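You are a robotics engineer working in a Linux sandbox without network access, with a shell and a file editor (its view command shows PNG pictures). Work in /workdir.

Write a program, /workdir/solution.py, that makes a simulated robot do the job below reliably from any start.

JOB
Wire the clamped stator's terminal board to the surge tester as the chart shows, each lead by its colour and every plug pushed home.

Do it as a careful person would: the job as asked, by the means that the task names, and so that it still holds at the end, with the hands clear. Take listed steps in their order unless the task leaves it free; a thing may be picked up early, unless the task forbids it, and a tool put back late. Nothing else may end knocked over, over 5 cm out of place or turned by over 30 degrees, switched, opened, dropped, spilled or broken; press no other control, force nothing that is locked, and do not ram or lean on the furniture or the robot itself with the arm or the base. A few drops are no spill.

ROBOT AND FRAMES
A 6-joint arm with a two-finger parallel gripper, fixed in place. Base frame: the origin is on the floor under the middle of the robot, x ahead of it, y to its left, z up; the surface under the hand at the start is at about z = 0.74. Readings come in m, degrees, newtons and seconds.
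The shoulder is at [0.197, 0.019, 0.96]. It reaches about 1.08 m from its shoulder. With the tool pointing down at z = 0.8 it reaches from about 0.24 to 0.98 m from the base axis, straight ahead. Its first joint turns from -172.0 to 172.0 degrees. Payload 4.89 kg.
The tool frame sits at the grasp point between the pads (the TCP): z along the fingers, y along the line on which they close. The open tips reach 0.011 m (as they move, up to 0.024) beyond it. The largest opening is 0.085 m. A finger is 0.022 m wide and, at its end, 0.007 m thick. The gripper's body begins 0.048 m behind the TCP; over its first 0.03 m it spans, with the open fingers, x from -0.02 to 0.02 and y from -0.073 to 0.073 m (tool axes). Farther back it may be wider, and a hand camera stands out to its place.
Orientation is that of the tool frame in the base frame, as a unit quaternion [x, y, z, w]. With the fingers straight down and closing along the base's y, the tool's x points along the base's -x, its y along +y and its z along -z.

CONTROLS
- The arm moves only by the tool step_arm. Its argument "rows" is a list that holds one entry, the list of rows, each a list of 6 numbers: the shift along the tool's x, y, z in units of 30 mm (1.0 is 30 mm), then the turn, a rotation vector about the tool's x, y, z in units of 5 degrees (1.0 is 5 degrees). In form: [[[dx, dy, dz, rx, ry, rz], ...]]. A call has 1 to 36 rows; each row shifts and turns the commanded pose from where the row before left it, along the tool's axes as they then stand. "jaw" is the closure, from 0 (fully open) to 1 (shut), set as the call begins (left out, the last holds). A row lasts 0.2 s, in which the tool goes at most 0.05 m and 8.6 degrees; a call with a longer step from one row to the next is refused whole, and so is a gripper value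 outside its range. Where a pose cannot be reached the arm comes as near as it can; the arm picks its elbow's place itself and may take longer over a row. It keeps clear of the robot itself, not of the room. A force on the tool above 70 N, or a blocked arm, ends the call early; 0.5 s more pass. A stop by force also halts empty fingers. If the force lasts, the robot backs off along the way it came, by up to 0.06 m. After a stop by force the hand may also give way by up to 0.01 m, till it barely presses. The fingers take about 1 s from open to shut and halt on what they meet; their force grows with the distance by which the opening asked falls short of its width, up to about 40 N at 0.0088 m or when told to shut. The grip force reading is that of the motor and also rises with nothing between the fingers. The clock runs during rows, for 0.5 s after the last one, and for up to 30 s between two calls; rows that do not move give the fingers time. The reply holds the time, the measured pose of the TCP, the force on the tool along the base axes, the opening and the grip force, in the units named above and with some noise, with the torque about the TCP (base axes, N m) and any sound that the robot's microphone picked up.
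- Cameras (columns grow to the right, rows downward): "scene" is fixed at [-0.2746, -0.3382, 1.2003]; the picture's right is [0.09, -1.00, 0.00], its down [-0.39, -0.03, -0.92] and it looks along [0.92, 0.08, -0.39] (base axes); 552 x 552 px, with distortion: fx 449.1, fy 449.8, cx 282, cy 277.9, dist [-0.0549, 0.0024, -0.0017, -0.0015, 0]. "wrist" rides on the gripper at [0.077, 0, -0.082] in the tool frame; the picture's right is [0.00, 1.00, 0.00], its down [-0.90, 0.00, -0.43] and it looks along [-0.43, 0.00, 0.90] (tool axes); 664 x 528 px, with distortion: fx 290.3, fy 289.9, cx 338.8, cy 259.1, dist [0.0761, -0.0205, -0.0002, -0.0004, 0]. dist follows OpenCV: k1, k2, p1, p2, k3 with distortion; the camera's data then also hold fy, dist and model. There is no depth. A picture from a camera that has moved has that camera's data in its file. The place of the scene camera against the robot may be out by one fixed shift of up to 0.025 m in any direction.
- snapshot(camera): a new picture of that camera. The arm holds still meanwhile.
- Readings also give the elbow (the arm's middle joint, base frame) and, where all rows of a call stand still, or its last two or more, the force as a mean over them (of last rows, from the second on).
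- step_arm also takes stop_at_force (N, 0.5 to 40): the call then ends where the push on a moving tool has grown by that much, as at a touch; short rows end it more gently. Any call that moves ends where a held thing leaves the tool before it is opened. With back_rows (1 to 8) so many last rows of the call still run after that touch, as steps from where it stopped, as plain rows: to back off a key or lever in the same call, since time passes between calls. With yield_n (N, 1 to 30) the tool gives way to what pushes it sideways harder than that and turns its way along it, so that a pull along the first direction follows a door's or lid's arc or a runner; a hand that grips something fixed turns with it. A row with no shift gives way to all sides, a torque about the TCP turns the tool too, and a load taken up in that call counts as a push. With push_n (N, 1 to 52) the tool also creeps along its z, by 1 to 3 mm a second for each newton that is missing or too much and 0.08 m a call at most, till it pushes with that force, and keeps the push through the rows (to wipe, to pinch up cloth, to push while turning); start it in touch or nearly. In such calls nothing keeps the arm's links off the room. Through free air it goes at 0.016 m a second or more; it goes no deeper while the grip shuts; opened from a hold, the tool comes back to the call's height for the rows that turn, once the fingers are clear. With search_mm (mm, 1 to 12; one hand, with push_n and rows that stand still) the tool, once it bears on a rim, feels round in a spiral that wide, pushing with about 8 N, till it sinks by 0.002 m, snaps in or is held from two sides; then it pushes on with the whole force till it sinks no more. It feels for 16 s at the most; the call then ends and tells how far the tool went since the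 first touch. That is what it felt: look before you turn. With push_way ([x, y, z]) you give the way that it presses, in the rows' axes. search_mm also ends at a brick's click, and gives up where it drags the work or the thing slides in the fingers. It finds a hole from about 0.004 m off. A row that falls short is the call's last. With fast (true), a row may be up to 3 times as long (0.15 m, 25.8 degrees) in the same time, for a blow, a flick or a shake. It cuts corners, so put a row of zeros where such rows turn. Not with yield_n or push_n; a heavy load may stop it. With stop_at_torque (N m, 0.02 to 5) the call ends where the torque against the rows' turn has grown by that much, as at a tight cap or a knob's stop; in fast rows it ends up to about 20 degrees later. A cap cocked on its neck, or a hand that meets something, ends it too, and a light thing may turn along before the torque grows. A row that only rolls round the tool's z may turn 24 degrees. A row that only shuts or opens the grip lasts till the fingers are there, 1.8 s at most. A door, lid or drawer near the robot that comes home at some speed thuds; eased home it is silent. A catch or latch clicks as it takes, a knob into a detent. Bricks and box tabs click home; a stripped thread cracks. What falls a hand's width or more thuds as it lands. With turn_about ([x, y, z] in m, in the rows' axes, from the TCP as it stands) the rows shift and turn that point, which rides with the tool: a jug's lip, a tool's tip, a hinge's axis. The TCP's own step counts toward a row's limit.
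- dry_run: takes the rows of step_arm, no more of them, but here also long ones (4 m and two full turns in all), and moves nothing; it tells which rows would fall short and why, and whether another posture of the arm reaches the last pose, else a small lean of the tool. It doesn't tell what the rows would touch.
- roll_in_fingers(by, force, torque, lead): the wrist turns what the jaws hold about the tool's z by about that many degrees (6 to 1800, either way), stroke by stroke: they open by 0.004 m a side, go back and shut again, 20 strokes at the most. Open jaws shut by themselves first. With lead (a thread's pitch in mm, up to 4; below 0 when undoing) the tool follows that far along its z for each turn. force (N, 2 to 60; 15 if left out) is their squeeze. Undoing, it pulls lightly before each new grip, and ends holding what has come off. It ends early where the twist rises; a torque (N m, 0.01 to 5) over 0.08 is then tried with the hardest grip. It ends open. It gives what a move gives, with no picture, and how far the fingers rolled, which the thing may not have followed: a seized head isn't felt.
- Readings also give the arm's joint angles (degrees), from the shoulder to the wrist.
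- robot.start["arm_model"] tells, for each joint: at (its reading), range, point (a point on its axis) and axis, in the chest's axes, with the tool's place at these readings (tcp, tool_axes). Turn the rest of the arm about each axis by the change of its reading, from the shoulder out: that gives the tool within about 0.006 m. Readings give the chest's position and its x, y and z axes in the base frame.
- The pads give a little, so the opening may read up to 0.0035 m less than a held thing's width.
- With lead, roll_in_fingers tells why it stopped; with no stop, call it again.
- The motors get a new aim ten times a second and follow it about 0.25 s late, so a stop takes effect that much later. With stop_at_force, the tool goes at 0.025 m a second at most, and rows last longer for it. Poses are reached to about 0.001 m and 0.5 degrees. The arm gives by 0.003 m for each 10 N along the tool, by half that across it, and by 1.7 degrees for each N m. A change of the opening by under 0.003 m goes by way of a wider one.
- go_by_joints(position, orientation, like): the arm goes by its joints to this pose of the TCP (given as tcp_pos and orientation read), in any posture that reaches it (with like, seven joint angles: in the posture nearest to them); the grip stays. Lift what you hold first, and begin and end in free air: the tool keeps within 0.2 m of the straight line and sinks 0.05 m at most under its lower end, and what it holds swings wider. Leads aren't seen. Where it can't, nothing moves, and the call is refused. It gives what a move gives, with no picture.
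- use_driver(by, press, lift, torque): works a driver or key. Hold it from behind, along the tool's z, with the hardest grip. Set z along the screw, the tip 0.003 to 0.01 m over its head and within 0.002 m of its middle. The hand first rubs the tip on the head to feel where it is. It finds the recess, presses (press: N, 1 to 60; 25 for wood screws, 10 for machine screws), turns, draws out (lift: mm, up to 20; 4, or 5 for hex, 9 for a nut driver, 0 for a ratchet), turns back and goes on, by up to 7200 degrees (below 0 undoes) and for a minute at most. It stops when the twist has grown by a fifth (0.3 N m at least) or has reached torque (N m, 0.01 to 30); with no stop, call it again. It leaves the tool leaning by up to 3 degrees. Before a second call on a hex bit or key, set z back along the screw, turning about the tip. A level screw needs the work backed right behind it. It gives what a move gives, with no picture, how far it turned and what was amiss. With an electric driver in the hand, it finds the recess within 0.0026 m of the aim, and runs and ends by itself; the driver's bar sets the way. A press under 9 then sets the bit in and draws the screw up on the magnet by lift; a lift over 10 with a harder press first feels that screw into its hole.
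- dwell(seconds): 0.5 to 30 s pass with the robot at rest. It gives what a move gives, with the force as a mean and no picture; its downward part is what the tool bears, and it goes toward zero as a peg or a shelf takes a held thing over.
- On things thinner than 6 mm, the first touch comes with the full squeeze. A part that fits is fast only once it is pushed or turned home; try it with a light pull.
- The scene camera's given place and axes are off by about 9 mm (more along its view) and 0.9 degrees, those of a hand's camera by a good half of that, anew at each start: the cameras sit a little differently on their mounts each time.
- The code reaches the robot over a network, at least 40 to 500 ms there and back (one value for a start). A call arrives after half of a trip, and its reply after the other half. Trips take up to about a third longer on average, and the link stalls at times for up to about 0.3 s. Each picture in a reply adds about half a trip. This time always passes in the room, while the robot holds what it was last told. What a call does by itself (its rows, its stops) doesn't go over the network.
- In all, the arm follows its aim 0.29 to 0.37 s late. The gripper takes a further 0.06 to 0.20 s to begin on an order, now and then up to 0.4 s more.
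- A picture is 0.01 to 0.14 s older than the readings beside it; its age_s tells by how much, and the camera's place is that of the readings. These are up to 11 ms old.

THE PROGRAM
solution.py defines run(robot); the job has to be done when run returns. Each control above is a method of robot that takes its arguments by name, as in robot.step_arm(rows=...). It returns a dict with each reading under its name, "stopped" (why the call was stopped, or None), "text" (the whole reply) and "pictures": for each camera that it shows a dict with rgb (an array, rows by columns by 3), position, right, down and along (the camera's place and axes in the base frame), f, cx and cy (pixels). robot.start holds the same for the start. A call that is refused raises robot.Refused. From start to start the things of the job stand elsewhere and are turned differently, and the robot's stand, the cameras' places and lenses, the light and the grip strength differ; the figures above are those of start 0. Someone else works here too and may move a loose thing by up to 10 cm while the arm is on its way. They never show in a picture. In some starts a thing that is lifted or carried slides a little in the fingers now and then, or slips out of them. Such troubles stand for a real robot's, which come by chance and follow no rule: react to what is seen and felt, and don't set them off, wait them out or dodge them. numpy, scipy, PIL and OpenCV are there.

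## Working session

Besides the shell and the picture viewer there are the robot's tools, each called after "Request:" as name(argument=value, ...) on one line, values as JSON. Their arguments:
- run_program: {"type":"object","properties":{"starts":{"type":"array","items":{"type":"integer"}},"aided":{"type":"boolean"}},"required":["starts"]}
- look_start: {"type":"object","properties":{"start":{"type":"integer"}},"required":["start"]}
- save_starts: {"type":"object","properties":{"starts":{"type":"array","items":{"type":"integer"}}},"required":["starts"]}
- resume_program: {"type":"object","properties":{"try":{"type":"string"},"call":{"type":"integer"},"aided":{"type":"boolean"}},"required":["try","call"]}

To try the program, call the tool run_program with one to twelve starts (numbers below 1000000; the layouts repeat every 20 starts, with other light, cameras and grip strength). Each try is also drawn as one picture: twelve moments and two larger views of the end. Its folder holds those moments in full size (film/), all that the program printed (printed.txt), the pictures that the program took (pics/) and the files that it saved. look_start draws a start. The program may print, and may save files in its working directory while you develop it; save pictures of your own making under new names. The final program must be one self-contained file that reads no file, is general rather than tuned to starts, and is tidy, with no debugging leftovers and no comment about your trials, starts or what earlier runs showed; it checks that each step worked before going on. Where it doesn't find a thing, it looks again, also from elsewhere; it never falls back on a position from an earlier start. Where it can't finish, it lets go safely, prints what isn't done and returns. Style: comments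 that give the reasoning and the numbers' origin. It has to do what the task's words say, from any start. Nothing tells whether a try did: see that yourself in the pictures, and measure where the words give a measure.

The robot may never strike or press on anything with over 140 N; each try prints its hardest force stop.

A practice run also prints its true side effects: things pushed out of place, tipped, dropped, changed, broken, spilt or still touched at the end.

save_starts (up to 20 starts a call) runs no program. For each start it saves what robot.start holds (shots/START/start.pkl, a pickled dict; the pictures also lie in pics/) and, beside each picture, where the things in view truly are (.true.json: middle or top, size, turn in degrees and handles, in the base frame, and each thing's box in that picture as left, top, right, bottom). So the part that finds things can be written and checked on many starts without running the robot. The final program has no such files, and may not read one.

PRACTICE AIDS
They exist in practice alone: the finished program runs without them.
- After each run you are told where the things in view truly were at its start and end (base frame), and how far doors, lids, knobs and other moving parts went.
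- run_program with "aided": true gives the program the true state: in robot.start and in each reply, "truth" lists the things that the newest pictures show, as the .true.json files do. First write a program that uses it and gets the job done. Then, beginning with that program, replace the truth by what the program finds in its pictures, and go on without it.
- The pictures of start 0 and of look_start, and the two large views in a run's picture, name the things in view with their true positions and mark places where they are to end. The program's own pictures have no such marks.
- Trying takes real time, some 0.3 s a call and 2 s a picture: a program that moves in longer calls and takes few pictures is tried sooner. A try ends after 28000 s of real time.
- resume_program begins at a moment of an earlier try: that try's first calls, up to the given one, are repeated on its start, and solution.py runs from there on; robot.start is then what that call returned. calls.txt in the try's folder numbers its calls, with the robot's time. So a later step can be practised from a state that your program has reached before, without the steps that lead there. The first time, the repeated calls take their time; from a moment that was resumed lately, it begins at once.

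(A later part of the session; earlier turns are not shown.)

Request:
run_program(starts=[42,43,45,46,47,48,69,51,55,73,76,78], aided=true)

```text
start 42: the program ran to its end; ended at 1277 s after 422 calls; force stops 0; side effects: none; picture: runs/021_start42/film.png
truly, at the start (base frame, m): red test lead middle [0.491, 0.569, 0.743]; red plug middle [0.631, 0.577, 0.747], turned -94.0 degrees; red plug middle [0.629, 0.539, 0.747], turned -94.0 degrees; yellow test lead middle [0.515, -0.028, 0.745]; yellow plug middle [0.648, 0.022, 0.747], turned -71.0 degrees; yellow plug middle [0.651, -0.016, 0.747], turned -88.0 degrees; blue test lead middle [0.599, 0.475, 0.743]; blue plug middle [0.734, 0.51, 0.747], turned -83.0 degrees; blue plug middle [0.739, 0.472, 0.747], turned -83.0 degrees; black test lead middle [0.67, -0.182, 0.743]; black plug middle [0.796, -0.119, 0.747], turned -71.0 degrees; black plug middle [0.808, -0.156, 0.747], turned -71.0 degrees; white test lead middle [0.588, 0.621, 0.743]; white plug middle [0.724, 0.6, 0.747], turned -100.0 degrees; white plug middle [0.718, 0.562, 0.747], turned -100.0 degrees; green test lead middle [0.56, -0.008, 0.744]
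truly, at the end (base frame, m): red test lead middle [0.649, 0.321, 0.833]; red plug middle [0.616, 0.181, 0.793], turned -118.0 degrees; red plug middle [0.564, 0.367, 0.793], turned 140.0 degrees; yellow test lead middle [0.664, 0.215, 0.841]; yellow plug middle [0.616, 0.137, 0.793], turned 71.0 degrees; yellow plug middle [0.564, 0.323, 0.793], turned 24.0 degrees; blue test lead middle [0.663, 0.221, 0.832]; blue plug middle [0.616, 0.093, 0.793], turned 177.0 degrees; blue plug middle [0.564, 0.279, 0.793], turned 138.0 degrees; black test lead middle [0.548, 0.272, 0.8]; black plug middle [0.564, 0.181, 0.793], turned 34.0 degrees; black plug middle [0.616, 0.323, 0.793], turned 44.0 degrees; white test lead middle [0.539, 0.243, 0.795]; white plug middle [0.564, 0.137, 0.793], turned 169.0 degrees; white plug middle [0.616, 0.279, 0.793], turned 168.0 degrees; green test lead middle [0.585, 0.194, 0.841]
Trying again: the plug has slid in the fingers

start 43: the program ran to its end; ended at 1028 s after 324 calls; force stops 0; side effects: none; picture: runs/021_start43/film.png
truly, at the start (base frame, m): red test lead middle [0.782, 0.053, 0.743]; red plug middle [0.895, -0.032, 0.747], turned -129.0 degrees; red plug middle [0.869, -0.054, 0.747], turned -137.0 degrees; yellow test lead middle [0.445, -0.423, 0.743]; yellow plug middle [0.538, -0.528, 0.747], turned -131.0 degrees; blue test lead middle [0.811, -0.057, 0.743]; blue plug middle [0.92, -0.145, 0.747], turned -135.0 degrees; blue plug middle [0.892, -0.171, 0.747], turned -137.0 degrees; black test lead middle [0.256, -0.549, 0.743]; black plug middle [0.384, -0.608, 0.747], turned -122.0 degrees; black plug middle [0.363, -0.64, 0.747], turned -122.0 degrees; white test lead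 middle [0.942, 0.161, 0.743]; white plug middle [1.011, 0.039, 0.747], turned -158.0 degrees; white plug middle [0.975, 0.025, 0.747], turned -158.0 degrees; green test lead middle [0.299, -0.383, 0.743]; green plug middle [0.412, -0.466, 0.747], turned -134.0 degrees
truly, at the end (base frame, m): red test lead middle [0.722, -0.195, 0.835]; red plug middle [0.599, -0.272, 0.793], turned -165.0 degrees; red plug middle [0.694, -0.104, 0.793], turned 97.0 degrees; yellow test lead middle [0.561, -0.201, 0.82]; yellow plug middle [0.662, -0.135, 0.793], turned 133.0 degrees; yellow plug middle [0.568, -0.303, 0.793], turned 43.0 degrees; blue test lead middle [0.656, -0.261, 0.829]; blue plug middle [0.537, -0.334, 0.793], turned 130.0 degrees; blue plug middle [0.631, -0.166, 0.793], turned 95.0 degrees; black test lead middle [0.638, -0.284, 0.85]; black plug middle [0.562, -0.235, 0.793], turned -4.0 degrees; black plug middle [0.7, -0.172, 0.793], turned -134.0 degrees; white test lead middle [0.589, -0.173, 0.799]; white plug middle [0.531, -0.266, 0.793], turned 133.0 degrees; white plug middle [0.668, -0.203, 0.793], turned 111.0 degrees; green test lead middle [0.591, -0.184, 0.832]
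Trying again: the plug slipped out of the fingers
Trying again: the plug slipped out of the fingers

start 45: the program ran to its end; ended at 1364 s after 411 calls; force stops 0; side effects: none; picture: runs/021_start45/film.png
truly, at the start (base frame, m): red test lead middle [0.901, -0.1, 0.743]; red plug middle [1.029, -0.157, 0.747], turned -122.0 degrees; red plug middle [1.009, -0.189, 0.747], turned -122.0 degrees; yellow test lead middle [0.476, -0.365, 0.743]; yellow plug middle [0.568, -0.471, 0.747], turned -147.0 degrees; yellow plug middle [0.536, -0.492, 0.747], turned -147.0 degrees; blue test lead middle [0.75, -0.032, 0.743]; blue plug middle [0.877, -0.089, 0.748], turned -122.0 degrees; blue plug middle [0.858, -0.122, 0.747], turned -122.0 degrees; black test lead middle [0.205, -0.562, 0.743]; black plug middle [0.345, -0.573, 0.747], turned -103.0 degrees; black plug middle [0.337, -0.611, 0.747], turned -102.0 degrees; white test lead middle [0.914, 0.053, 0.743]; white plug middle [1.013, -0.046, 0.747], turned -143.0 degrees; white plug middle [0.983, -0.069, 0.747], turned -143.0 degrees; green test lead middle [0.33, -0.417, 0.743]
truly, at the end (base frame, m): red test lead middle [0.624, -0.245, 0.816]; red plug middle [0.729, -0.139, 0.793], turned -51.0 degrees; red plug middle [0.634, -0.308, 0.793], turned -162.0 degrees; yellow test lead middle [0.597, -0.253, 0.814]; yellow plug middle [0.698, -0.171, 0.793], turned -178.0 degrees; yellow plug middle [0.603, -0.339, 0.793], turned 28.0 degrees; blue test lead middle [0.568, -0.25, 0.796]; blue plug middle [0.572, -0.37, 0.793], turned 118.0 degrees; blue plug middle [0.667, -0.202, 0.793], turned 103.0 degrees; black test lead middle [0.669, -0.318, 0.85]; black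 plug middle [0.598, -0.271, 0.793], turned -7.0 degrees; black plug middle [0.734, -0.207, 0.794], turned -129.0 degrees; white test lead middle [0.62, -0.205, 0.794]; white plug middle [0.566, -0.302, 0.793], turned -78.0 degrees; white plug middle [0.704, -0.238, 0.793], turned 115.0 degrees; green test lead middle [0.637, -0.226, 0.818]
Trying again: the plug gave way in the fingers instead of going in
Trying again: the plug is not where it was seen

start 46: the program ran to its end; ended at 1108 s after 334 calls; force stops 0; side effects: none; picture: runs/021_start46/film.png
truly, at the start (base frame, m): red test lead middle [0.806, 0.098, 0.743]; red plug middle [0.847, -0.036, 0.747], turned -171.0 degrees; red plug middle [0.809, -0.042, 0.747], turned -171.0 degrees; yellow test lead middle [0.275, -0.368, 0.743]; yellow plug middle [0.405, -0.418, 0.747], turned -119.0 degrees; yellow plug middle [0.387, -0.452, 0.747], turned -119.0 degrees; blue test lead middle [0.657, -0.039, 0.743]; blue plug middle [0.782, -0.102, 0.747], turned -125.0 degrees; blue plug middle [0.76, -0.134, 0.747], turned -125.0 degrees; black test lead middle [0.241, -0.593, 0.743]; black plug middle [0.369, -0.652, 0.747], turned -123.0 degrees; black plug middle [0.348, -0.684, 0.747], turned -123.0 degrees; white test lead middle [0.932, 0.029, 0.743]; white plug middle [0.976, -0.104, 0.747], turned -170.0 degrees; white plug middle [0.938, -0.111, 0.747], turned -170.0 degrees; green test lead middle [0.365, -0.565, 0.743]
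truly, at the end (base frame, m): red test lead middle [0.686, -0.229, 0.831]; red plug middle [0.564, -0.307, 0.793], turned -159.0 degrees; red plug middle [0.658, -0.139, 0.793], turned 101.0 degrees; yellow test lead middle [0.533, -0.233, 0.807]; yellow plug middle [0.533, -0.338, 0.793], turned 64.0 degrees; yellow plug middle [0.627, -0.17, 0.793], turned -22.0 degrees; blue test lead middle [0.507, -0.259, 0.801]; blue plug middle [0.596, -0.201, 0.793], turned 101.0 degrees; blue plug middle [0.501, -0.37, 0.793], turned -26.0 degrees; black test lead middle [0.598, -0.318, 0.85]; black plug middle [0.527, -0.271, 0.793], turned -6.0 degrees; black plug middle [0.664, -0.207, 0.794], turned -133.0 degrees; white test lead middle [0.545, -0.205, 0.808]; white plug middle [0.496, -0.302, 0.793], turned 130.0 degrees; white plug middle [0.633, -0.238, 0.793], turned 122.0 degrees; green test lead middle [0.594, -0.265, 0.812]

start 47: the program ran to its end; ended at 2 s after 1 calls; force stops 0; side effects: none; picture: runs/021_start47/film.png
truly, at the start (base frame, m): red test lead middle [0.767, 0.117, 0.743]; red plug middle [0.893, 0.057, 0.747], turned -123.0 degrees; red plug middle [0.872, 0.025, 0.747], turned -123.0 degrees; yellow test lead middle [0.37, -0.302, 0.743]; yellow plug middle [0.504, -0.34, 0.747], turned -113.0 degrees; yellow plug middle [0.489, -0.375, 0.747], turned -113.0 degrees; blue test lead middle [0.782, 0.005, 0.743]; blue plug middle [0.894, -0.08, 0.747], turned -135.0 degrees; blue plug middle [0.867, -0.107, 0.747], turned -135.0 degrees; black test lead middle [0.262, -0.416, 0.743]; black plug middle [0.384, -0.486, 0.747], turned -128.0 degrees; black plug middle [0.36, -0.517, 0.747], turned -128.0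 degrees; white test lead middle [0.99, 0.117, 0.743]; white plug middle [1.081, 0.01, 0.747], turned -148.0 degrees; white plug middle [1.049, -0.01, 0.747], turned -148.0 degrees; green test lead middle [0.344, -0.376, 0.743]
truly, at the end (base frame, m): red test lead middle [0.767, 0.117, 0.743]; red plug middle [0.893, 0.057, 0.747], turned -123.0 degrees; red plug middle [0.872, 0.025, 0.747], turned -123.0 degrees; yellow test lead middle [0.37, -0.302, 0.743]; yellow plug middle [0.504, -0.34, 0.747], turned -113.0 degrees; yellow plug middle [0.489, -0.375, 0.747], turned -113.0 degrees; blue test lead middle [0.782, 0.005, 0.743]; blue plug middle [0.894, -0.08, 0.747], turned -135.0 degrees; blue plug middle [0.867, -0.107, 0.747], turned -135.0 degrees; black test lead middle [0.262, -0.416, 0.743]; black plug middle [0.384, -0.486, 0.747], turned -128.0 degrees; black plug middle [0.36, -0.517, 0.747], turned -128.0 degrees; white test lead middle [0.99, 0.117, 0.743]; white plug middle [1.081, 0.01, 0.747], turned -148.0 degrees; white plug middle [1.049, -0.01, 0.747], turned -148.0 degrees; green test lead middle [0.344, -0.376, 0.743]
a move was refused: it found no way there; nothing moved
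Not done: socket 1 of the terminal board lacks its  plug
Not done: socket 2 of the terminal board lacks its  plug
Not done: socket 3 of the terminal board lacks its  plug
Not done: socket 4 of the terminal board lacks its  plug
Not done: socket 5 of the terminal board lacks its  plug
Not done: socket 6 of the terminal board lacks its  plug
Not done: socket 1 of the tester lacks its  plug
Not done: socket 2 of the tester lacks its  plug
Not done: socket 3 of the tester lacks its  plug
Not done: socket 4 of the tester lacks its  plug
Not done: socket 5 of the tester lacks its  plug
Not done: socket 6 of the tester lacks its  plug

start 48: the program ran to its end; ended at 1074 s after 328 calls; force stops 0; side effects: none; picture: runs/021_start48/film.png
truly, at the start (base frame, m): red test lead middle [0.851, -0.001, 0.743]; red plug middle [0.988, -0.03, 0.747], turned -110.0 degrees; red plug middle [0.975, -0.066, 0.747], turned -110.0 degrees; yellow test lead middle [0.41, -0.301, 0.743]; yellow plug middle [0.529, -0.375, 0.747], turned -130.0 degrees; yellow plug middle [0.505, -0.405, 0.747], turned -130.0 degrees; blue test lead middle [0.771, -0.016, 0.744]; blue plug middle [0.893, -0.069, 0.747], turned -108.0 degrees; black test lead middle [0.414, -0.426, 0.743]; black plug middle [0.522, -0.516, 0.747], turned -138.0 degrees; black plug middle [0.494, -0.542, 0.747], turned -138.0 degrees; white test lead middle [0.909, 0.179, 0.743]; white plug middle [1.01, 0.081, 0.747], turned -142.0 degrees; white plug middle [0.98, 0.058, 0.747], turned -142.0 degrees; green test lead middle [0.293, -0.294, 0.743]; green plug middle [0.416, -0.365, 0.747], turned -127.0 degrees
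truly, at the end (base frame, m): red test lead middle [0.721, -0.125, 0.834]; red plug middle [0.599, -0.201, 0.793], turned -158.0 degrees; red plug middle [0.694, -0.033, 0.793], turned 94.0 degrees; yellow test lead middle [0.554, -0.138, 0.804]; yellow plug middle [0.568, -0.233, 0.793], turned 33.0 degrees; yellow plug middle [0.663, -0.064, 0.793], turned -1.0 degrees; blue test lead middle [0.661, -0.206, 0.834]; blue plug middle [0.537, -0.264, 0.794], turned 115.0 degrees; blue plug middle [0.631, -0.096, 0.793], turned 95.0 degrees; black test lead middle [0.64, -0.214, 0.849]; black plug middle [0.562, -0.165, 0.793], turned -6.0 degrees; black plug middle [0.699, -0.101, 0.793], turned -113.0 degrees; white test lead middle [0.587, -0.1, 0.797]; white plug middle [0.531, -0.196, 0.793], turned 128.0 degrees; white plug middle [0.668, -0.132, 0.793], turned 116.0 degrees; green test lead middle [0.593, -0.116, 0.815]
Trying again: the fingers closed to 7.2 mm, not on what they were meant for alone

start 69: the program ran to its end; ended at 1328 s after 381 calls; force stops 0; side effects: none; picture: runs/021_start69/film.png
truly, at the start (base frame, m): red test lead middle [0.684, 0.123, 0.743]; red plug middle [0.734, -0.008, 0.747], turned -167.0 degrees; red plug middle [0.697, -0.016, 0.747], turned -167.0 degrees; yellow test lead middle [0.225, -0.298, 0.743]; yellow plug middle [0.333, -0.387, 0.747], turned -137.0 degrees; yellow plug middle [0.305, -0.413, 0.747], turned -137.0 degrees; blue test lead middle [0.624, -0.029, 0.743]; blue plug middle [0.723, -0.128, 0.747], turned -143.0 degrees; blue plug middle [0.692, -0.151, 0.747], turned -143.0 degrees; black test lead middle [0.072, -0.533, 0.743]; black plug middle [0.212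, -0.551, 0.747], turned -105.0 degrees; black plug middle [0.202, -0.588, 0.747], turned -105.0 degrees; white test lead middle [0.825, 0.178, 0.743]; white plug middle [0.873, 0.046, 0.747], turned -168.0 degrees; white plug middle [0.836, 0.038, 0.747], turned -168.0 degrees; green test lead middle [0.122, -0.363, 0.743]
truly, at the end (base frame, m): red test lead middle [0.582, -0.191, 0.829]; red plug middle [0.458, -0.272, 0.793], turned 126.0 degrees; red plug middle [0.552, -0.104, 0.793], turned 89.0 degrees; yellow test lead middle [0.432, -0.194, 0.801]; yellow plug middle [0.426, -0.303, 0.793], turned 65.0 degrees; yellow plug middle [0.521, -0.135, 0.793], turned -34.0 degrees; blue test lead middle [0.385, -0.223, 0.803]; blue plug middle [0.49, -0.166, 0.793], turned 89.0 degrees; blue plug middle [0.395, -0.334, 0.793], turned -47.0 degrees; black test lead middle [0.488, -0.283, 0.847]; black plug middle [0.558, -0.172, 0.793], turned 89.0 degrees; black plug middle [0.421, -0.235, 0.793], turned -5.0 degrees; white test lead middle [0.441, -0.167, 0.795]; white plug middle [0.39, -0.266, 0.793], turned 131.0 degrees; white plug middle [0.527, -0.203, 0.793], turned 115.0 degrees; green test lead middle [0.449, -0.182, 0.822]
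Trying again: the plug has slid in the fingers
Trying again: the plug slipped out of the fingers

start 51: the program ran to its end; ended at 1323 s after 400 calls; force stops 0; side effects: none; picture: runs/021_start51/film.png
truly, at the start (base frame, m): red test lead middle [0.713, 0.145, 0.743]; red plug middle [0.833, 0.078, 0.747], turned -129.0 degrees; red plug middle [0.816, 0.048, 0.747], turned -133.0 degrees; yellow test lead middle [0.409, -0.281, 0.743]; yellow plug middle [0.489, -0.398, 0.747], turned -169.0 degrees; yellow plug middle [0.451, -0.406, 0.747], turned -169.0 degrees; blue test lead middle [0.646, 0.091, 0.745]; blue plug middle [0.745, -0.009, 0.747], turned 44.0 degrees; black test lead middle [0.393, -0.482, 0.743]; black plug middle [0.498, -0.579, 0.747], turned -153.0 degrees; black plug middle [0.464, -0.596, 0.747], turned -153.0 degrees; white test lead middle [0.931, 0.044, 0.743]; white plug middle [1.048, -0.031, 0.747], turned -127.0 degrees; white plug middle [1.025, -0.062, 0.747], turned -127.0 degrees; green test lead middle [0.388, -0.379, 0.743]; green plug middle [0.486, -0.483, 0.747], turned -156.0 degrees
truly, at the end (base frame, m): red test lead middle [0.684, -0.159, 0.83]; red plug middle [0.564, -0.237, 0.793], turned -141.0 degrees; red plug middle [0.658, -0.068, 0.793], turned 95.0 degrees; yellow test lead middle [0.629, -0.215, 0.844]; yellow plug middle [0.627, -0.099, 0.793], turned -147.0 degrees; yellow plug middle [0.533, -0.268, 0.793], turned 22.0 degrees; blue test lead middle [0.507, -0.175, 0.794]; blue plug middle [0.501, -0.299, 0.793], turned 92.0 degrees; blue plug middle [0.596, -0.131, 0.793], turned -93.0 degrees; black test lead middle [0.629, -0.25, 0.844]; black plug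 middle [0.527, -0.2, 0.793], turned -19.0 degrees; black plug middle [0.664, -0.137, 0.794], turned -3.0 degrees; white test lead middle [0.56, -0.139, 0.798]; white plug middle [0.496, -0.231, 0.793], turned 123.0 degrees; white plug middle [0.633, -0.168, 0.793], turned 46.0 degrees; green test lead middle [0.56, -0.152, 0.821]
Trying again: the plug slipped out of the fingers
Trying again: the plug slipped out of the fingers
Trying again: the fingers closed to 7.1 mm, not on what they were meant for alone

start 55: the program ran to its end; ended at 1916 s after 548 calls; force stops 0; side effects: none; picture: runs/021_start55/film.png
truly, at the start (base frame, m): red test lead middle [0.903, 0.065, 0.743]; red plug middle [1.022, -0.009, 0.747], turned -130.0 degrees; red plug middle [0.997, -0.038, 0.747], turned -130.0 degrees; yellow test lead middle [0.489, -0.211, 0.743]; yellow plug middle [0.547, -0.341, 0.747], turned -160.0 degrees; yellow plug middle [0.51, -0.348, 0.747], turned -164.0 degrees; blue test lead middle [0.867, -0.02, 0.743]; blue plug middle [0.98, -0.099, 0.747], turned -127.0 degrees; blue plug middle [0.957, -0.129, 0.747], turned -127.0 degrees; black test lead middle [0.233, -0.399, 0.743]; black plug middle [0.37, -0.427, 0.747], turned -110.0 degrees; black plug middle [0.357, -0.463, 0.747], turned -110.0 degrees; white test lead middle [1.005, 0.049, 0.743]; white plug middle [1.121, -0.03, 0.747], turned -132.0 degrees; white plug middle [1.095, -0.058, 0.747], turned -132.0 degrees; green test lead middle [0.473, -0.32, 0.743]
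truly, at the end (base frame, m): red test lead middle [0.674, -0.092, 0.804]; red plug middle [0.764, -0.033, 0.793], turned 98.0 degrees; red plug middle [0.67, -0.202, 0.793], turned 62.0 degrees; yellow test lead middle [0.623, -0.136, 0.809]; yellow plug middle [0.638, -0.233, 0.793], turned 22.0 degrees; yellow plug middle [0.733, -0.064, 0.793], turned 1.0 degrees; blue test lead middle [0.614, -0.152, 0.798]; blue plug middle [0.702, -0.096, 0.793], turned 103.0 degrees; blue plug middle [0.607, -0.264, 0.793], turned -30.0 degrees; black test lead middle [0.707, -0.215, 0.847]; black plug middle [0.633, -0.165, 0.793], turned -3.0 degrees; black plug middle [0.77, -0.101, 0.794], turned -74.0 degrees; white test lead middle [0.648, -0.11, 0.798]; white plug middle [0.602, -0.196, 0.793], turned 126.0 degrees; white plug middle [0.739, -0.132, 0.793], turned -165.0 degrees; green test lead middle [0.672, -0.116, 0.821]
Trying again: the fingers closed to 3.6 mm, not on what they were meant for alone
Trying again: the plug slipped out of the fingers
Trying again: the plug has slid in the fingers

start 73: the program ran to its end; ended at 1611 s after 484 calls; force stops 0; side effects: none; picture: runs/021_start73/film.png
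truly, at the start (base frame, m): red test lead middle [0.404, 0.484, 0.743]; red plug middle [0.539, 0.522, 0.747], turned -82.0 degrees; red plug middle [0.544, 0.484, 0.747], turned -82.0 degrees; yellow test lead middle [0.357, -0.011, 0.743]; yellow plug middle [0.495, -0.033, 0.747], turned -107.0 degrees; yellow plug middle [0.484, -0.07, 0.747], turned -107.0 degrees; blue test lead middle [0.467, 0.384, 0.743]; blue plug middle [0.598, 0.424, 0.747], turned -75.0 degrees; blue plug middle [0.608, 0.387, 0.747], turned -75.0 degrees; black test lead middle [0.323, -0.286, 0.743]; black plug middle [0.456, -0.242, 0.747], turned -80.0 degrees; black plug middle [0.463, -0.279, 0.747], turned -80.0 degrees; white test lead middle [0.446, 0.574, 0.743]; white plug middle [0.585, 0.595, 0.747], turned -89.0 degrees; white plug middle [0.585, 0.557, 0.747], turned -89.0 degrees; green test lead middle [0.453, -0.09, 0.743]
truly, at the end (base frame, m): red test lead middle [0.495, 0.271, 0.834]; red plug middle [0.466, 0.131, 0.793], turned -102.0 degrees; red plug middle [0.414, 0.317, 0.793], turned 139.0 degrees; yellow test lead middle [0.418, 0.159, 0.815]; yellow plug middle [0.414, 0.273, 0.794], turned 2.0 degrees; yellow plug middle [0.466, 0.087, 0.793], turned 101.0 degrees; blue test lead middle [0.401, 0.127, 0.805]; blue plug middle [0.414, 0.229, 0.793], turned -171.0 degrees; blue plug middle [0.466, 0.043, 0.793], turned -42.0 degrees; black test lead middle [0.38, 0.22, 0.81]; black plug middle [0.414, 0.131, 0.793], turned 166.0 degrees; black plug middle [0.465, 0.273, 0.793], turned -67.0 degrees; white test lead middle [0.393, 0.194, 0.794]; white plug middle [0.414, 0.087, 0.793], turned -163.0 degrees; white plug middle [0.466, 0.229, 0.793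], turned 138.0 degrees; green test lead middle [0.405, 0.191, 0.812]
Trying again: the plug slipped out of the fingers
Trying again: the plug has slid in the fingers

start 76: the program ran to its end; ended at 1107 s after 322 calls; force stops 0; side effects: none; picture: runs/021_start76/film.png
truly, at the start (base frame, m): red test lead middle [0.688, -0.219, 0.743]; red plug middle [0.807, -0.291, 0.747], turned -129.0 degrees; red plug middle [0.784, -0.321, 0.747], turned -129.0 degrees; yellow test lead middle [0.183, -0.534, 0.743]; yellow plug middle [0.314, -0.582, 0.747], turned -118.0 degrees; yellow plug middle [0.299, -0.615, 0.748], turned -118.0 degrees; blue test lead middle [0.629, -0.264, 0.743]; blue plug middle [0.736, -0.354, 0.747], turned -138.0 degrees; blue plug middle [0.708, -0.38, 0.747], turned -138.0 degrees; black test lead middle [0.278, -0.688, 0.743]; black plug middle [0.332, -0.818, 0.747], turned -165.0 degrees; black plug middle [0.295, -0.828, 0.747], turned -165.0 degrees; white test lead middle [0.699, -0.025, 0.743]; white plug middle [0.809, -0.113, 0.747], turned -136.0 degrees; white plug middle [0.781, -0.139, 0.747], turned -136.0 degrees; green test lead middle [0.257, -0.606, 0.745]
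truly, at the end (base frame, m): red test lead middle [0.416, -0.336, 0.828]; red plug middle [0.422, -0.449, 0.794], turned 66.0 degrees; red plug middle [0.517, -0.281, 0.793], turned -6.0 degrees; yellow test lead middle [0.37, -0.373, 0.803]; yellow plug middle [0.391, -0.48, 0.793], turned -10.0 degrees; yellow plug middle [0.486, -0.312, 0.793], turned -11.0 degrees; blue test lead middle [0.482, -0.435, 0.831]; blue plug middle [0.455, -0.343, 0.793], turned 95.0 degrees; blue plug middle [0.36, -0.511, 0.793], turned 10.0 degrees; black test lead middle [0.445, -0.344, 0.828]; black plug middle [0.385, -0.413, 0.793], turned -6.0 degrees; black plug middle [0.523, -0.349, 0.793], turned -95.0 degrees; white test lead middle [0.484, -0.463, 0.844]; white plug middle [0.354, -0.443, 0.793], turned 93.0 degrees; white plug middle [0.492, -0.38, 0.793], turned 52.0 degrees; green test lead middle [0.422, -0.369, 0.798]

start 78: the program ran to its end; ended at 40 s after 13 calls; force stops 0; side effects: none; picture: runs/021_start78/film.png
truly, at the start (base frame, m): red test lead middle [0.721, 0.154, 0.744]; red plug middle [0.768, 0.021, 0.747], turned -165.0 degrees; red plug middle [0.712, 0.013, 0.748], turned -178.0 degrees; yellow test lead middle [0.344, -0.256, 0.754]; yellow plug middle [0.418, -0.369, 0.747], turned 36.0 degrees; yellow plug middle [0.387, -0.389, 0.747], turned 19.0 degrees; blue test lead middle [0.697, 0.058, 0.743]; blue plug middle [0.772, -0.061, 0.747], turned -157.0 degrees; blue plug middle [0.737, -0.076, 0.747], turned -157.0 degrees; black test lead middle [0.184, -0.436, 0.743]; black plug middle [0.276, -0.542, 0.747], turned -147.0 degrees; black plug middle [0.244, -0.563, 0.747], turned -147.0 degrees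; white test lead middle [0.777, 0.179, 0.744]; white plug middle [0.887, 0.097, 0.747], turned -136.0 degrees; white plug middle [0.866, 0.068, 0.747], turned -138.0 degrees; green test lead middle [0.235, -0.29, 0.743]
truly, at the end (base frame, m): red test lead middle [0.721, 0.154, 0.744]; red plug middle [0.768, 0.021, 0.747], turned -165.0 degrees; red plug middle [0.712, 0.013, 0.748], turned -178.0 degrees; yellow test lead middle [0.344, -0.256, 0.754]; yellow plug middle [0.418, -0.369, 0.747], turned 36.0 degrees; yellow plug middle [0.387, -0.389, 0.747], turned 19.0 degrees; blue test lead middle [0.697, 0.058, 0.743]; blue plug middle [0.772, -0.061, 0.747], turned -157.0 degrees; blue plug middle [0.737, -0.076, 0.747], turned -157.0 degrees; black test lead middle [0.184, -0.436, 0.743]; black plug middle [0.276, -0.542, 0.747], turned -147.0 degrees; black plug middle [0.244, -0.563, 0.747], turned -147.0 degrees; white test lead middle [0.777, 0.179, 0.744]; white plug middle [0.887, 0.097, 0.747], turned -136.0 degrees; white plug middle [0.866, 0.068, 0.747], turned -138.0 degrees; green test lead middle [0.235, -0.29, 0.743]
the terminal board and the tester were not found
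Not done: socket 1 of the terminal board lacks its  plug
Not done: socket 2 of the terminal board lacks its  plug
Not done: socket 3 of the terminal board lacks its  plug
Not done: socket 4 of the terminal board lacks its  plug
Not done: socket 5 of the terminal board lacks its  plug
Not done: socket 6 of the terminal board lacks its  plug
Not done: socket 1 of the tester lacks its  plug
Not done: socket 2 of the tester lacks its  plug
Not done: socket 3 of the tester lacks its  plug
Not done: socket 4 of the tester lacks its  plug
Not done: socket 5 of the tester lacks its  plug
Not done: socket 6 of the tester lacks its  plug
```

```bash
cd /workdir && ls && wc -l src/* && cat build.sh && cat src/a_head.py src/b_arm.py
```

```text
__pycache__
build.sh
dev.py
devwrap.py
draws.pkl
e1.py
e2.py
e3.py
e4.py
e5.py
e6.py
exp0.py
exp1.py
exp10.py
exp11.py
exp12.py
exp2.py
exp3.py
exp4.py
exp5.py
exp6.py
exp7.py
exp8.py
exp9.py
fl.pkl
held.pkl
holds.pkl
layouts.pkl
lg.py
lib.py
mkres.py
mont.py
nt.sh
o1.txt
o2.txt
pics
pm.py
pm2.py
runs
shots
solution.py
src
src_old1
src_old2
src_old3
src_old4
src_old5
src_old6
start0
sub.py
t1.py
t10.py
t11.py
t12.py
t13.py
t14.py
t15.py
t16.py
t17.py
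t18.py
t19.py
t2.py
t20.py
t21.py
t22.py
t23.py
t24.py
t25.py
t26.py
t27.py
t28.py
t29.py
t3.py
t30.py
t31.py
t32.py
t33.py
t34.py
t35.py
t36.py
t37.py
t38.py
t39.py
t4.py
t40.py
t41.py
t5.py
t6.py
t7.py
t8.py
t9.py
tl.py
v
    81 src/a_head.py
   214 src/b_arm.py
   122 src/c_sockets.py
    53 src/d_bench.py
    70 src/e_chart.py
   259 src/f_plugs.py
   270 src/w_job.py
   452 src/x_hands.py
   238 src/y_shift.py
   140 src/z_run.py
  1899 total
#!/bin/bash
# build.sh [experiment]: development build of solution.py
cd /workdir
if [ -n "$1" ]; then cat src/[a-y]_*.py $1 devwrap.py > solution.py; else cat src/[a-z]_*.py devwrap.py > solution.py; fi
python3 -m py_compile solution.py
from itertools import product

import numpy as np
import cv2
from scipy.ndimage import minimum_filter
from scipy.optimize import least_squares, linear_sum_assignment
from scipy.spatial.transform import Rotation as Rot

UP = np.array([0.0, 0.0, 1.0])


def unit(v):
    v = np.asarray(v, float)
    return v / np.linalg.norm(v, axis=-1, keepdims=True)


def heading(angle):
    """Level unit vector at this angle (radians) from the base's x."""
    return np.array([np.cos(angle), np.sin(angle), 0.0])


def bearing(v):
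    return np.arctan2(v[1], v[0])


def wrap(angle):
    return (angle + np.pi) % (2 * np.pi) - np.pi


class View:
    """One picture and its camera.  `mount` (shift, rotation vector; camera axes) corrects the given place."""

    def __init__(self, pic, mount=np.zeros(6)):
        self.rgb = pic["rgb"]
        # For finding edges: colour counts three times, so that a shadow's rim is not taken for a thing's.
        self.tones = cv2.GaussianBlur(self.rgb.astype(np.float32), (0, 0), 0.7)
        self.tones += 2 * (self.tones - self.tones.mean(2, keepdims=True))
        self.K = np.array([[pic["f"], 0, pic["cx"]], [0, pic.get("fy", pic["f"]), pic["cy"]], [0, 0, 1.0]])
        self.dist = np.array(pic.get("dist", np.zeros(5)), float)
        self.given_pos = np.array(pic["position"], float)
        self.given_axes = Rot.from_matrix(np.array([pic["right"], pic["down"], pic["along"]], float).T).as_matrix()
        self.set_mount(mount)

    def set_mount(self, mount):
        self.pos = self.given_pos + self.given_axes @ mount[:3]
        self.axes = self.given_axes @ Rot.from_rotvec(mount[3:]).as_matrix()

    def project(self, points):
        """Pixels of base-frame points; those behind or far beside the lens land outside the picture."""
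        q = (np.asarray(points, float) - self.pos) @ self.axes
        depth = np.maximum(q[..., 2], 1e-4)
        x, y = q[..., 0] / depth, q[..., 1] / depth
        k1, k2, p1, p2, k3 = self.dist
        r2 = np.minimum(x * x + y * y, 2.5)
        gain = 1 + r2 * (k1 + r2 * (k2 + r2 * k3))
        xd = x * gain + 2 * p1 * x * y + p2 * (r2 + 2 * x * x)
        yd = y * gain + p1 * (r2 + 2 * y * y) + 2 * p2 * x * y
        uv = np.stack([self.K[0, 0] * xd + self.K[0, 2], self.K[1, 1] * yd + self.K[1, 2]], -1)
        return np.where((q[..., 2:] > 1e-3) & (x * x + y * y < 2.5)[..., None], uv, -1000.0)

    def rays(self, pixels):
        n = cv2.undistortPoints(np.array(pixels, float).reshape(-1, 1, 2), self.K, self.dist).reshape(-1, 2)
        return unit(np.c_[n, np.ones(len(n))] @ self.axes.T)

    def on_plane(self, pixels, z):
        r = self.rays(pixels)
        return self.pos + r * ((z - self.pos[2]) / r[:, 2])[:, None]

    def inside(self, uv, margin=2):
        h, w = self.rgb.shape[:2]
        return (uv[..., 0] > margin) & (uv[..., 0] < w - 1 - margin) & (uv[..., 1] > margin) & (uv[..., 1] < h - 1 - margin)


def sample(image, uv):
    """Bilinear values of an image at pixels of any array shape."""
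    flat = np.asarray(uv, np.float32).reshape(-1, 2)
    n = len(flat)
    block = np.zeros((-(-n // 1024) * 1024, 2), np.float32)   # remap takes at most 32767 a side
    block[:n] = flat
    out = cv2.remap(image, block.reshape(-1, 1024, 2), None, cv2.INTER_LINEAR, borderMode=cv2.BORDER_REPLICATE)
    return out.reshape((-1,) + image.shape[2:])[:n].reshape(np.shape(uv)[:-1] + image.shape[2:])

# ---------------------------------------------------------------- the arm

class Trouble(Exception):
    """A step did not work; the text says what was seen or felt."""


def tool_axes(yaw, tilt, roll):
    """Tool axes (columns) with the fingers leaning out along `yaw` by `tilt` from straight down (radians).

    With roll 0 the hand camera hangs below the leaning hand, with roll pi it rides on top."""
    return (Rot.from_euler("ZY", [yaw, np.pi - tilt]) * Rot.from_euler("z", roll)).as_matrix()


class Kinematics:
    """The arm's joints in closed form, with link sizes from robot.start["arm_model"].

    The elbow is always up; the wrist has two postures.  Turned over (`sense` -1), its housings stand above a hand
    that leans outward, well clear of the bench.  The plain posture (`sense` 1) reaches up to 0.2 m farther."""

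    def __init__(self, start, sense):
        self.sense = sense
        model = start["arm_model"]
        point, axis = np.array(model["point"]), np.array(model["axis"])
        side = axis[1]
        self.base = point[0] + np.array(start["chest position"])
        self.upper, self.fore = (np.linalg.norm(np.cross(v, side)) for v in (point[3] - point[1], point[4] - point[3]))
        self.offset = (point[5] - point[0]) @ side
        self.wrist = (point[5] - point[6]) @ axis[5]
        self.tool = (np.array(model["tcp"]) - point[5]) @ axis[6]
        # A degree off every end stop; the elbow stays bent, but not so far that the hand meets the upper arm,
        # and the wrist stays off its singular pose.
        self.limits = np.radians(np.array(model["range"])[[0, 1, 3, 4, 5, 6]] + [1, -1])
        self.limits[0, 1] = np.radians(90)
        self.limits[2] = np.radians([10, 139])
        self.limits[4] = np.sort(np.radians([18, 162]) * sense)

    def joints(self, pos, R):
        """Joint angles for many poses at once; nan where a pose is out of reach."""
        pos, R = np.atleast_2d(pos), np.reshape(R, (-1, 3, 3))
        z = R[:, :, 2]
        d = pos - self.tool * z - self.base
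        with np.errstate(invalid="ignore"):
            q1 = np.arctan2(d[:, 1], d[:, 0]) - np.arcsin(self.offset / np.hypot(d[:, 0], d[:, 1]))
            out = np.c_[np.cos(q1), np.sin(q1), 0 * q1]
            side = np.cross(UP, out)
            link = unit(np.cross(z, side))
            pitch = np.arctan2(-link[:, 2], (link * out).sum(1)) + np.pi * (self.sense < 0)
            link *= self.sense
            q5 = wrap(np.arctan2(-(z * side).sum(1), (z * np.cross(side, link)).sum(1)) + np.pi / 2)
            q6 = np.arctan2((R[:, :, 1] * link).sum(1), -(R[:, :, 0] * link).sum(1))
            d = d - self.wrist * link
            a, b = (d * out).sum(1), d[:, 2]
            q3 = np.arccos((a * a + b * b - self.upper ** 2 - self.fore ** 2) / (2 * self.upper * self.fore))
            q2 = np.arctan2(a, b) - np.arctan2(self.fore * np.sin(q3), self.upper + self.fore * np.cos(q3))
        return np.c_[q1, q2, q3, q2 + q3 - pitch, q5, q6]

    @staticmethod
    def mast(q):
        """The least angles of the first two joints at which the arm stays off the robot's mast and head (by dry runs)."""
        upper = np.interp(q[:, 1], np.radians([30, 40, 50, 60]), np.radians([-108, -114, -127, -146]))
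        fore = np.interp(q[:, 1] + q[:, 2], np.radians([68, 85, 100, 110]), np.radians([-80, -100, -108, -146]))
        elbow = np.interp(q[:, 0], np.radians([20, 35, 60, 80, 130]), np.radians([-45, -19, -13, -11, 7]))
        return np.c_[np.maximum(upper, fore), elbow]

    def margin(self, q):
        """How far the joints stay within their limits."""
        return np.nan_to_num(np.c_[q - self.limits[:, 0], self.limits[:, 1] - q, q[:, :2] - self.mast(q)].min(1), nan=-9)

    def forward(self, q):
        """Tool places, tool axes and points along the forearm and wrist for rows of joint angles."""
        q1, q2, q3, q4, q5, q6 = np.atleast_2d(q).T[:, :, None]
        out = np.c_[np.cos(q1), np.sin(q1), 0 * q1]
        side = np.cross(UP, out)
        elbow = self.base + self.upper * (out * np.sin(q2) + UP * np.cos(q2))
        first = elbow + self.fore * (out * np.sin(q2 + q3) + UP * np.cos(q2 + q3))
        link = out * np.cos(q2 + q3 - q4) - UP * np.sin(q2 + q3 - q4)
        second = first + self.offset * side + self.wrist * link
        z = np.cross(side, link) * np.sin(q5) + side * np.cos(q5)
        x = -link * np.cos(q6) - np.cross(z, link) * np.sin(q6)
        links = np.stack([(elbow + first) / 2, first, first + self.offset * side, second], 1)
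        return second + self.tool * z, np.stack([x, np.cross(z, x), z], 2), links


def hand_balls(opening):
    """The hand as balls (x, y, z, radius) in the tool frame, from the gripper's data and its outline in the scene picture."""
    half = opening / 2
    balls = [(0, 0, z, 0.039) for z in (-0.125, -0.16, -0.2)] + [(0.083, 0, -0.096, 0.021), (0, 0, -0.068, 0.02)]
    for s in (-1, 1):
        balls += [(x, s * (half + 0.0035), z, 0.0035) for x in (-0.0075, 0.0075) for z in (0.0205, 0.005)]
        balls += [(x, s * (half + 0.014), -0.018, 0.009) for x in (-0.006, 0.006)]
        balls += [(0, s * (half * 0.6 + 0.032), -0.042, 0.016), (0, s * 0.052, -0.075, 0.018), (0, s * 0.025, -0.075, 0.02)]
        balls += [(-0.045, s * 0.008, z, 0.013) for z in (-0.095, -0.115)]
    return np.array(balls)


def hand_in_picture(view, pose, opening):
    """Mask of the pixels that the fingers and the palm cover."""
    mask = np.zeros(view.rgb.shape[:2], np.uint8)
    half = opening / 2
    tip = 0.0245 - 0.0135 * (opening / 0.085) ** 2
    # Boxes (x, y from, y to, z from, z to) round the pad, the finger's links and the palm.
    for x, y0, y1, z0, z1 in ((0.012, half - 0.0005, half + 0.009, tip - 0.04, tip + 0.001),
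                              (0.010, half + 0.005, half + 0.020, tip - 0.045, tip - 0.014),
                              (0.019, half + 0.001, half + 0.028, -0.07, tip - 0.040),
                              (0.019, 0.5 * half - 0.003, 0.075, -0.07, tip - 0.056),
                              (0.015, -0.001, 0.075, -0.07, -0.052)):
        for s in (-1, 1):
            corners = np.array([(a, s * b, c) for a in (-x, x) for b in np.linspace(y0, y1, 5) for c in np.linspace(z0, z1, 5)])
            uv = view.project(pose[0] + corners @ pose[1].T)
            cv2.fillConvexPoly(mask, cv2.convexHull(uv[uv[:, 0] > -999].astype(np.int32)), 255)
    return mask


def moved(pose, shift):
    return pose[0] + shift, pose[1]


def between(a, b):
    """Poses at most 1 cm and 3 degrees apart on the straight way from pose a to pose b."""
    turn = Rot.from_matrix(a[1].T @ b[1]).as_rotvec()
    n = int(max(np.linalg.norm(b[0] - a[0]) / 0.01, np.linalg.norm(turn) / np.radians(3))) + 1
    return [(a[0] + (b[0] - a[0]) * f, a[1] @ Rot.from_rotvec(turn * f).as_matrix()) for f in np.arange(1, n + 1) / n]


def through(*poses):
    return [pose for a, b in zip(poses, poses[1:]) for pose in between(a, b)]


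class Arm:
    """Moves the tool along paths of poses (place, axes) and keeps the newest reading."""

    def __init__(self, robot):
        self.robot = robot
        self.postures = [Kinematics(robot.start, sense) for sense in (-1, 1)]
        self.kin = self.postures[int(robot.start["joint angles"][5] > 0)]
        self.mount = np.zeros(6)
        self.sounds = ""
        self.take(robot.start)
        self.aim = self.pose

    def take(self, reading):
        self.reading = reading
        self.pose = (np.array(reading["tcp_pos"], float), Rot.from_quat(reading["orientation"]).as_matrix())
        self.width = reading["width"]
        self.force = np.array(reading.get("mean force", reading["wrist_force"]), float)

    def call(self, control, **arguments):
        try:
            reply = control(**arguments)
        except self.robot.Refused as refusal:
            raise Trouble(f"a move was refused: {refusal}")
        self.sounds += str(reply.get("heard", ""))
        return reply

    def heard(self, sound):
        """How often this sound has been heard so far.  A plug goes home with a "snap" and comes out with a "pop"."""
        return self.sounds.count(sound)

    def look(self):
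        view = View(self.call(self.robot.snapshot, camera="wrist")["pictures"]["wrist"], self.mount)
        view.hand = hand_in_picture(view, self.pose, self.width)
        return view

    def send(self, rows, **options):
        """Returns whether the rows ran to their end."""
        self.take(self.call(self.robot.step_arm, rows=[[[float(v) for v in row] for row in rows]], **options))
        return not self.reading["stopped"] and "out of reach" not in self.reading["text"]

    def follow(self, path, step=0.042, settle=1, opening=None, **options):
        """Run through the poses, `step` metres a row.  Returns whether the arm got to the end."""
        path = [self.aim] + list(path)
        places = np.array([p for p, _ in path])
        turns = Rot.from_matrix(np.array([R for _, R in path]))
        effort = np.maximum(np.linalg.norm(np.diff(places, axis=0), axis=1) / step,
                            (turns[:-1].inv() * turns[1:]).magnitude() / np.radians(8))
        marks = np.r_[0, np.cumsum(effort + 1e-9)]
        # A short last row lets the lagging arm catch up.
        stops = np.linspace(0, marks[-1], int(np.ceil(marks[-1])) + 1)[1:]
        if len(stops) > 2:
            stops = np.r_[stops[:-1], marks[-1] - 0.3, marks[-1]]
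        rows, (here, axes) = [], self.aim
        for stop in stops:
            k = min(np.searchsorted(marks, stop), len(marks) - 1) - 1
            f = (stop - marks[k]) / (marks[k + 1] - marks[k])
            place = places[k] + (places[k + 1] - places[k]) * f
            new = (turns[k] * Rot.from_rotvec((turns[k].inv() * turns[k + 1]).as_rotvec() * f)).as_matrix()
            rows.append(np.r_[axes.T @ (place - here) / 0.03, np.degrees(Rot.from_matrix(axes.T @ new).as_rotvec()) / 5])
            here, axes = place, new
        rows += [np.zeros(6)] * settle
        if opening is not None:
            options["jaw"] = 1 - opening / 0.085
        for part in np.array_split(rows, -(-len(rows) // 36)):
            if not self.send(part, **options):
                self.aim = self.pose
                return False
        self.aim = path[-1]
        return True

    def go(self, place, axes=None, **options):
        return self.follow(between(self.aim, (place, self.aim[1] if axes is None else axes)), **options)

    def trim(self):
        """At rest in free air, take the measured pose as the one that the next rows start from."""
        self.aim = self.pose

    def grip(self, opening):
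        self.send([np.zeros(6)], jaw=1 - opening / 0.085)

    def go_by_joints(self, place, axes, kin):
        like = np.insert(np.degrees(kin.joints(place, axes)[0]), 2, 0)
        self.take(self.call(self.robot.go_by_joints, position=place.tolist(), orientation=Rot.from_matrix(axes).as_quat().tolist(),
                            like=like.tolist()))
        self.aim, self.kin = self.pose, self.postures[int(self.reading["joint angles"][5] > 0)]
```

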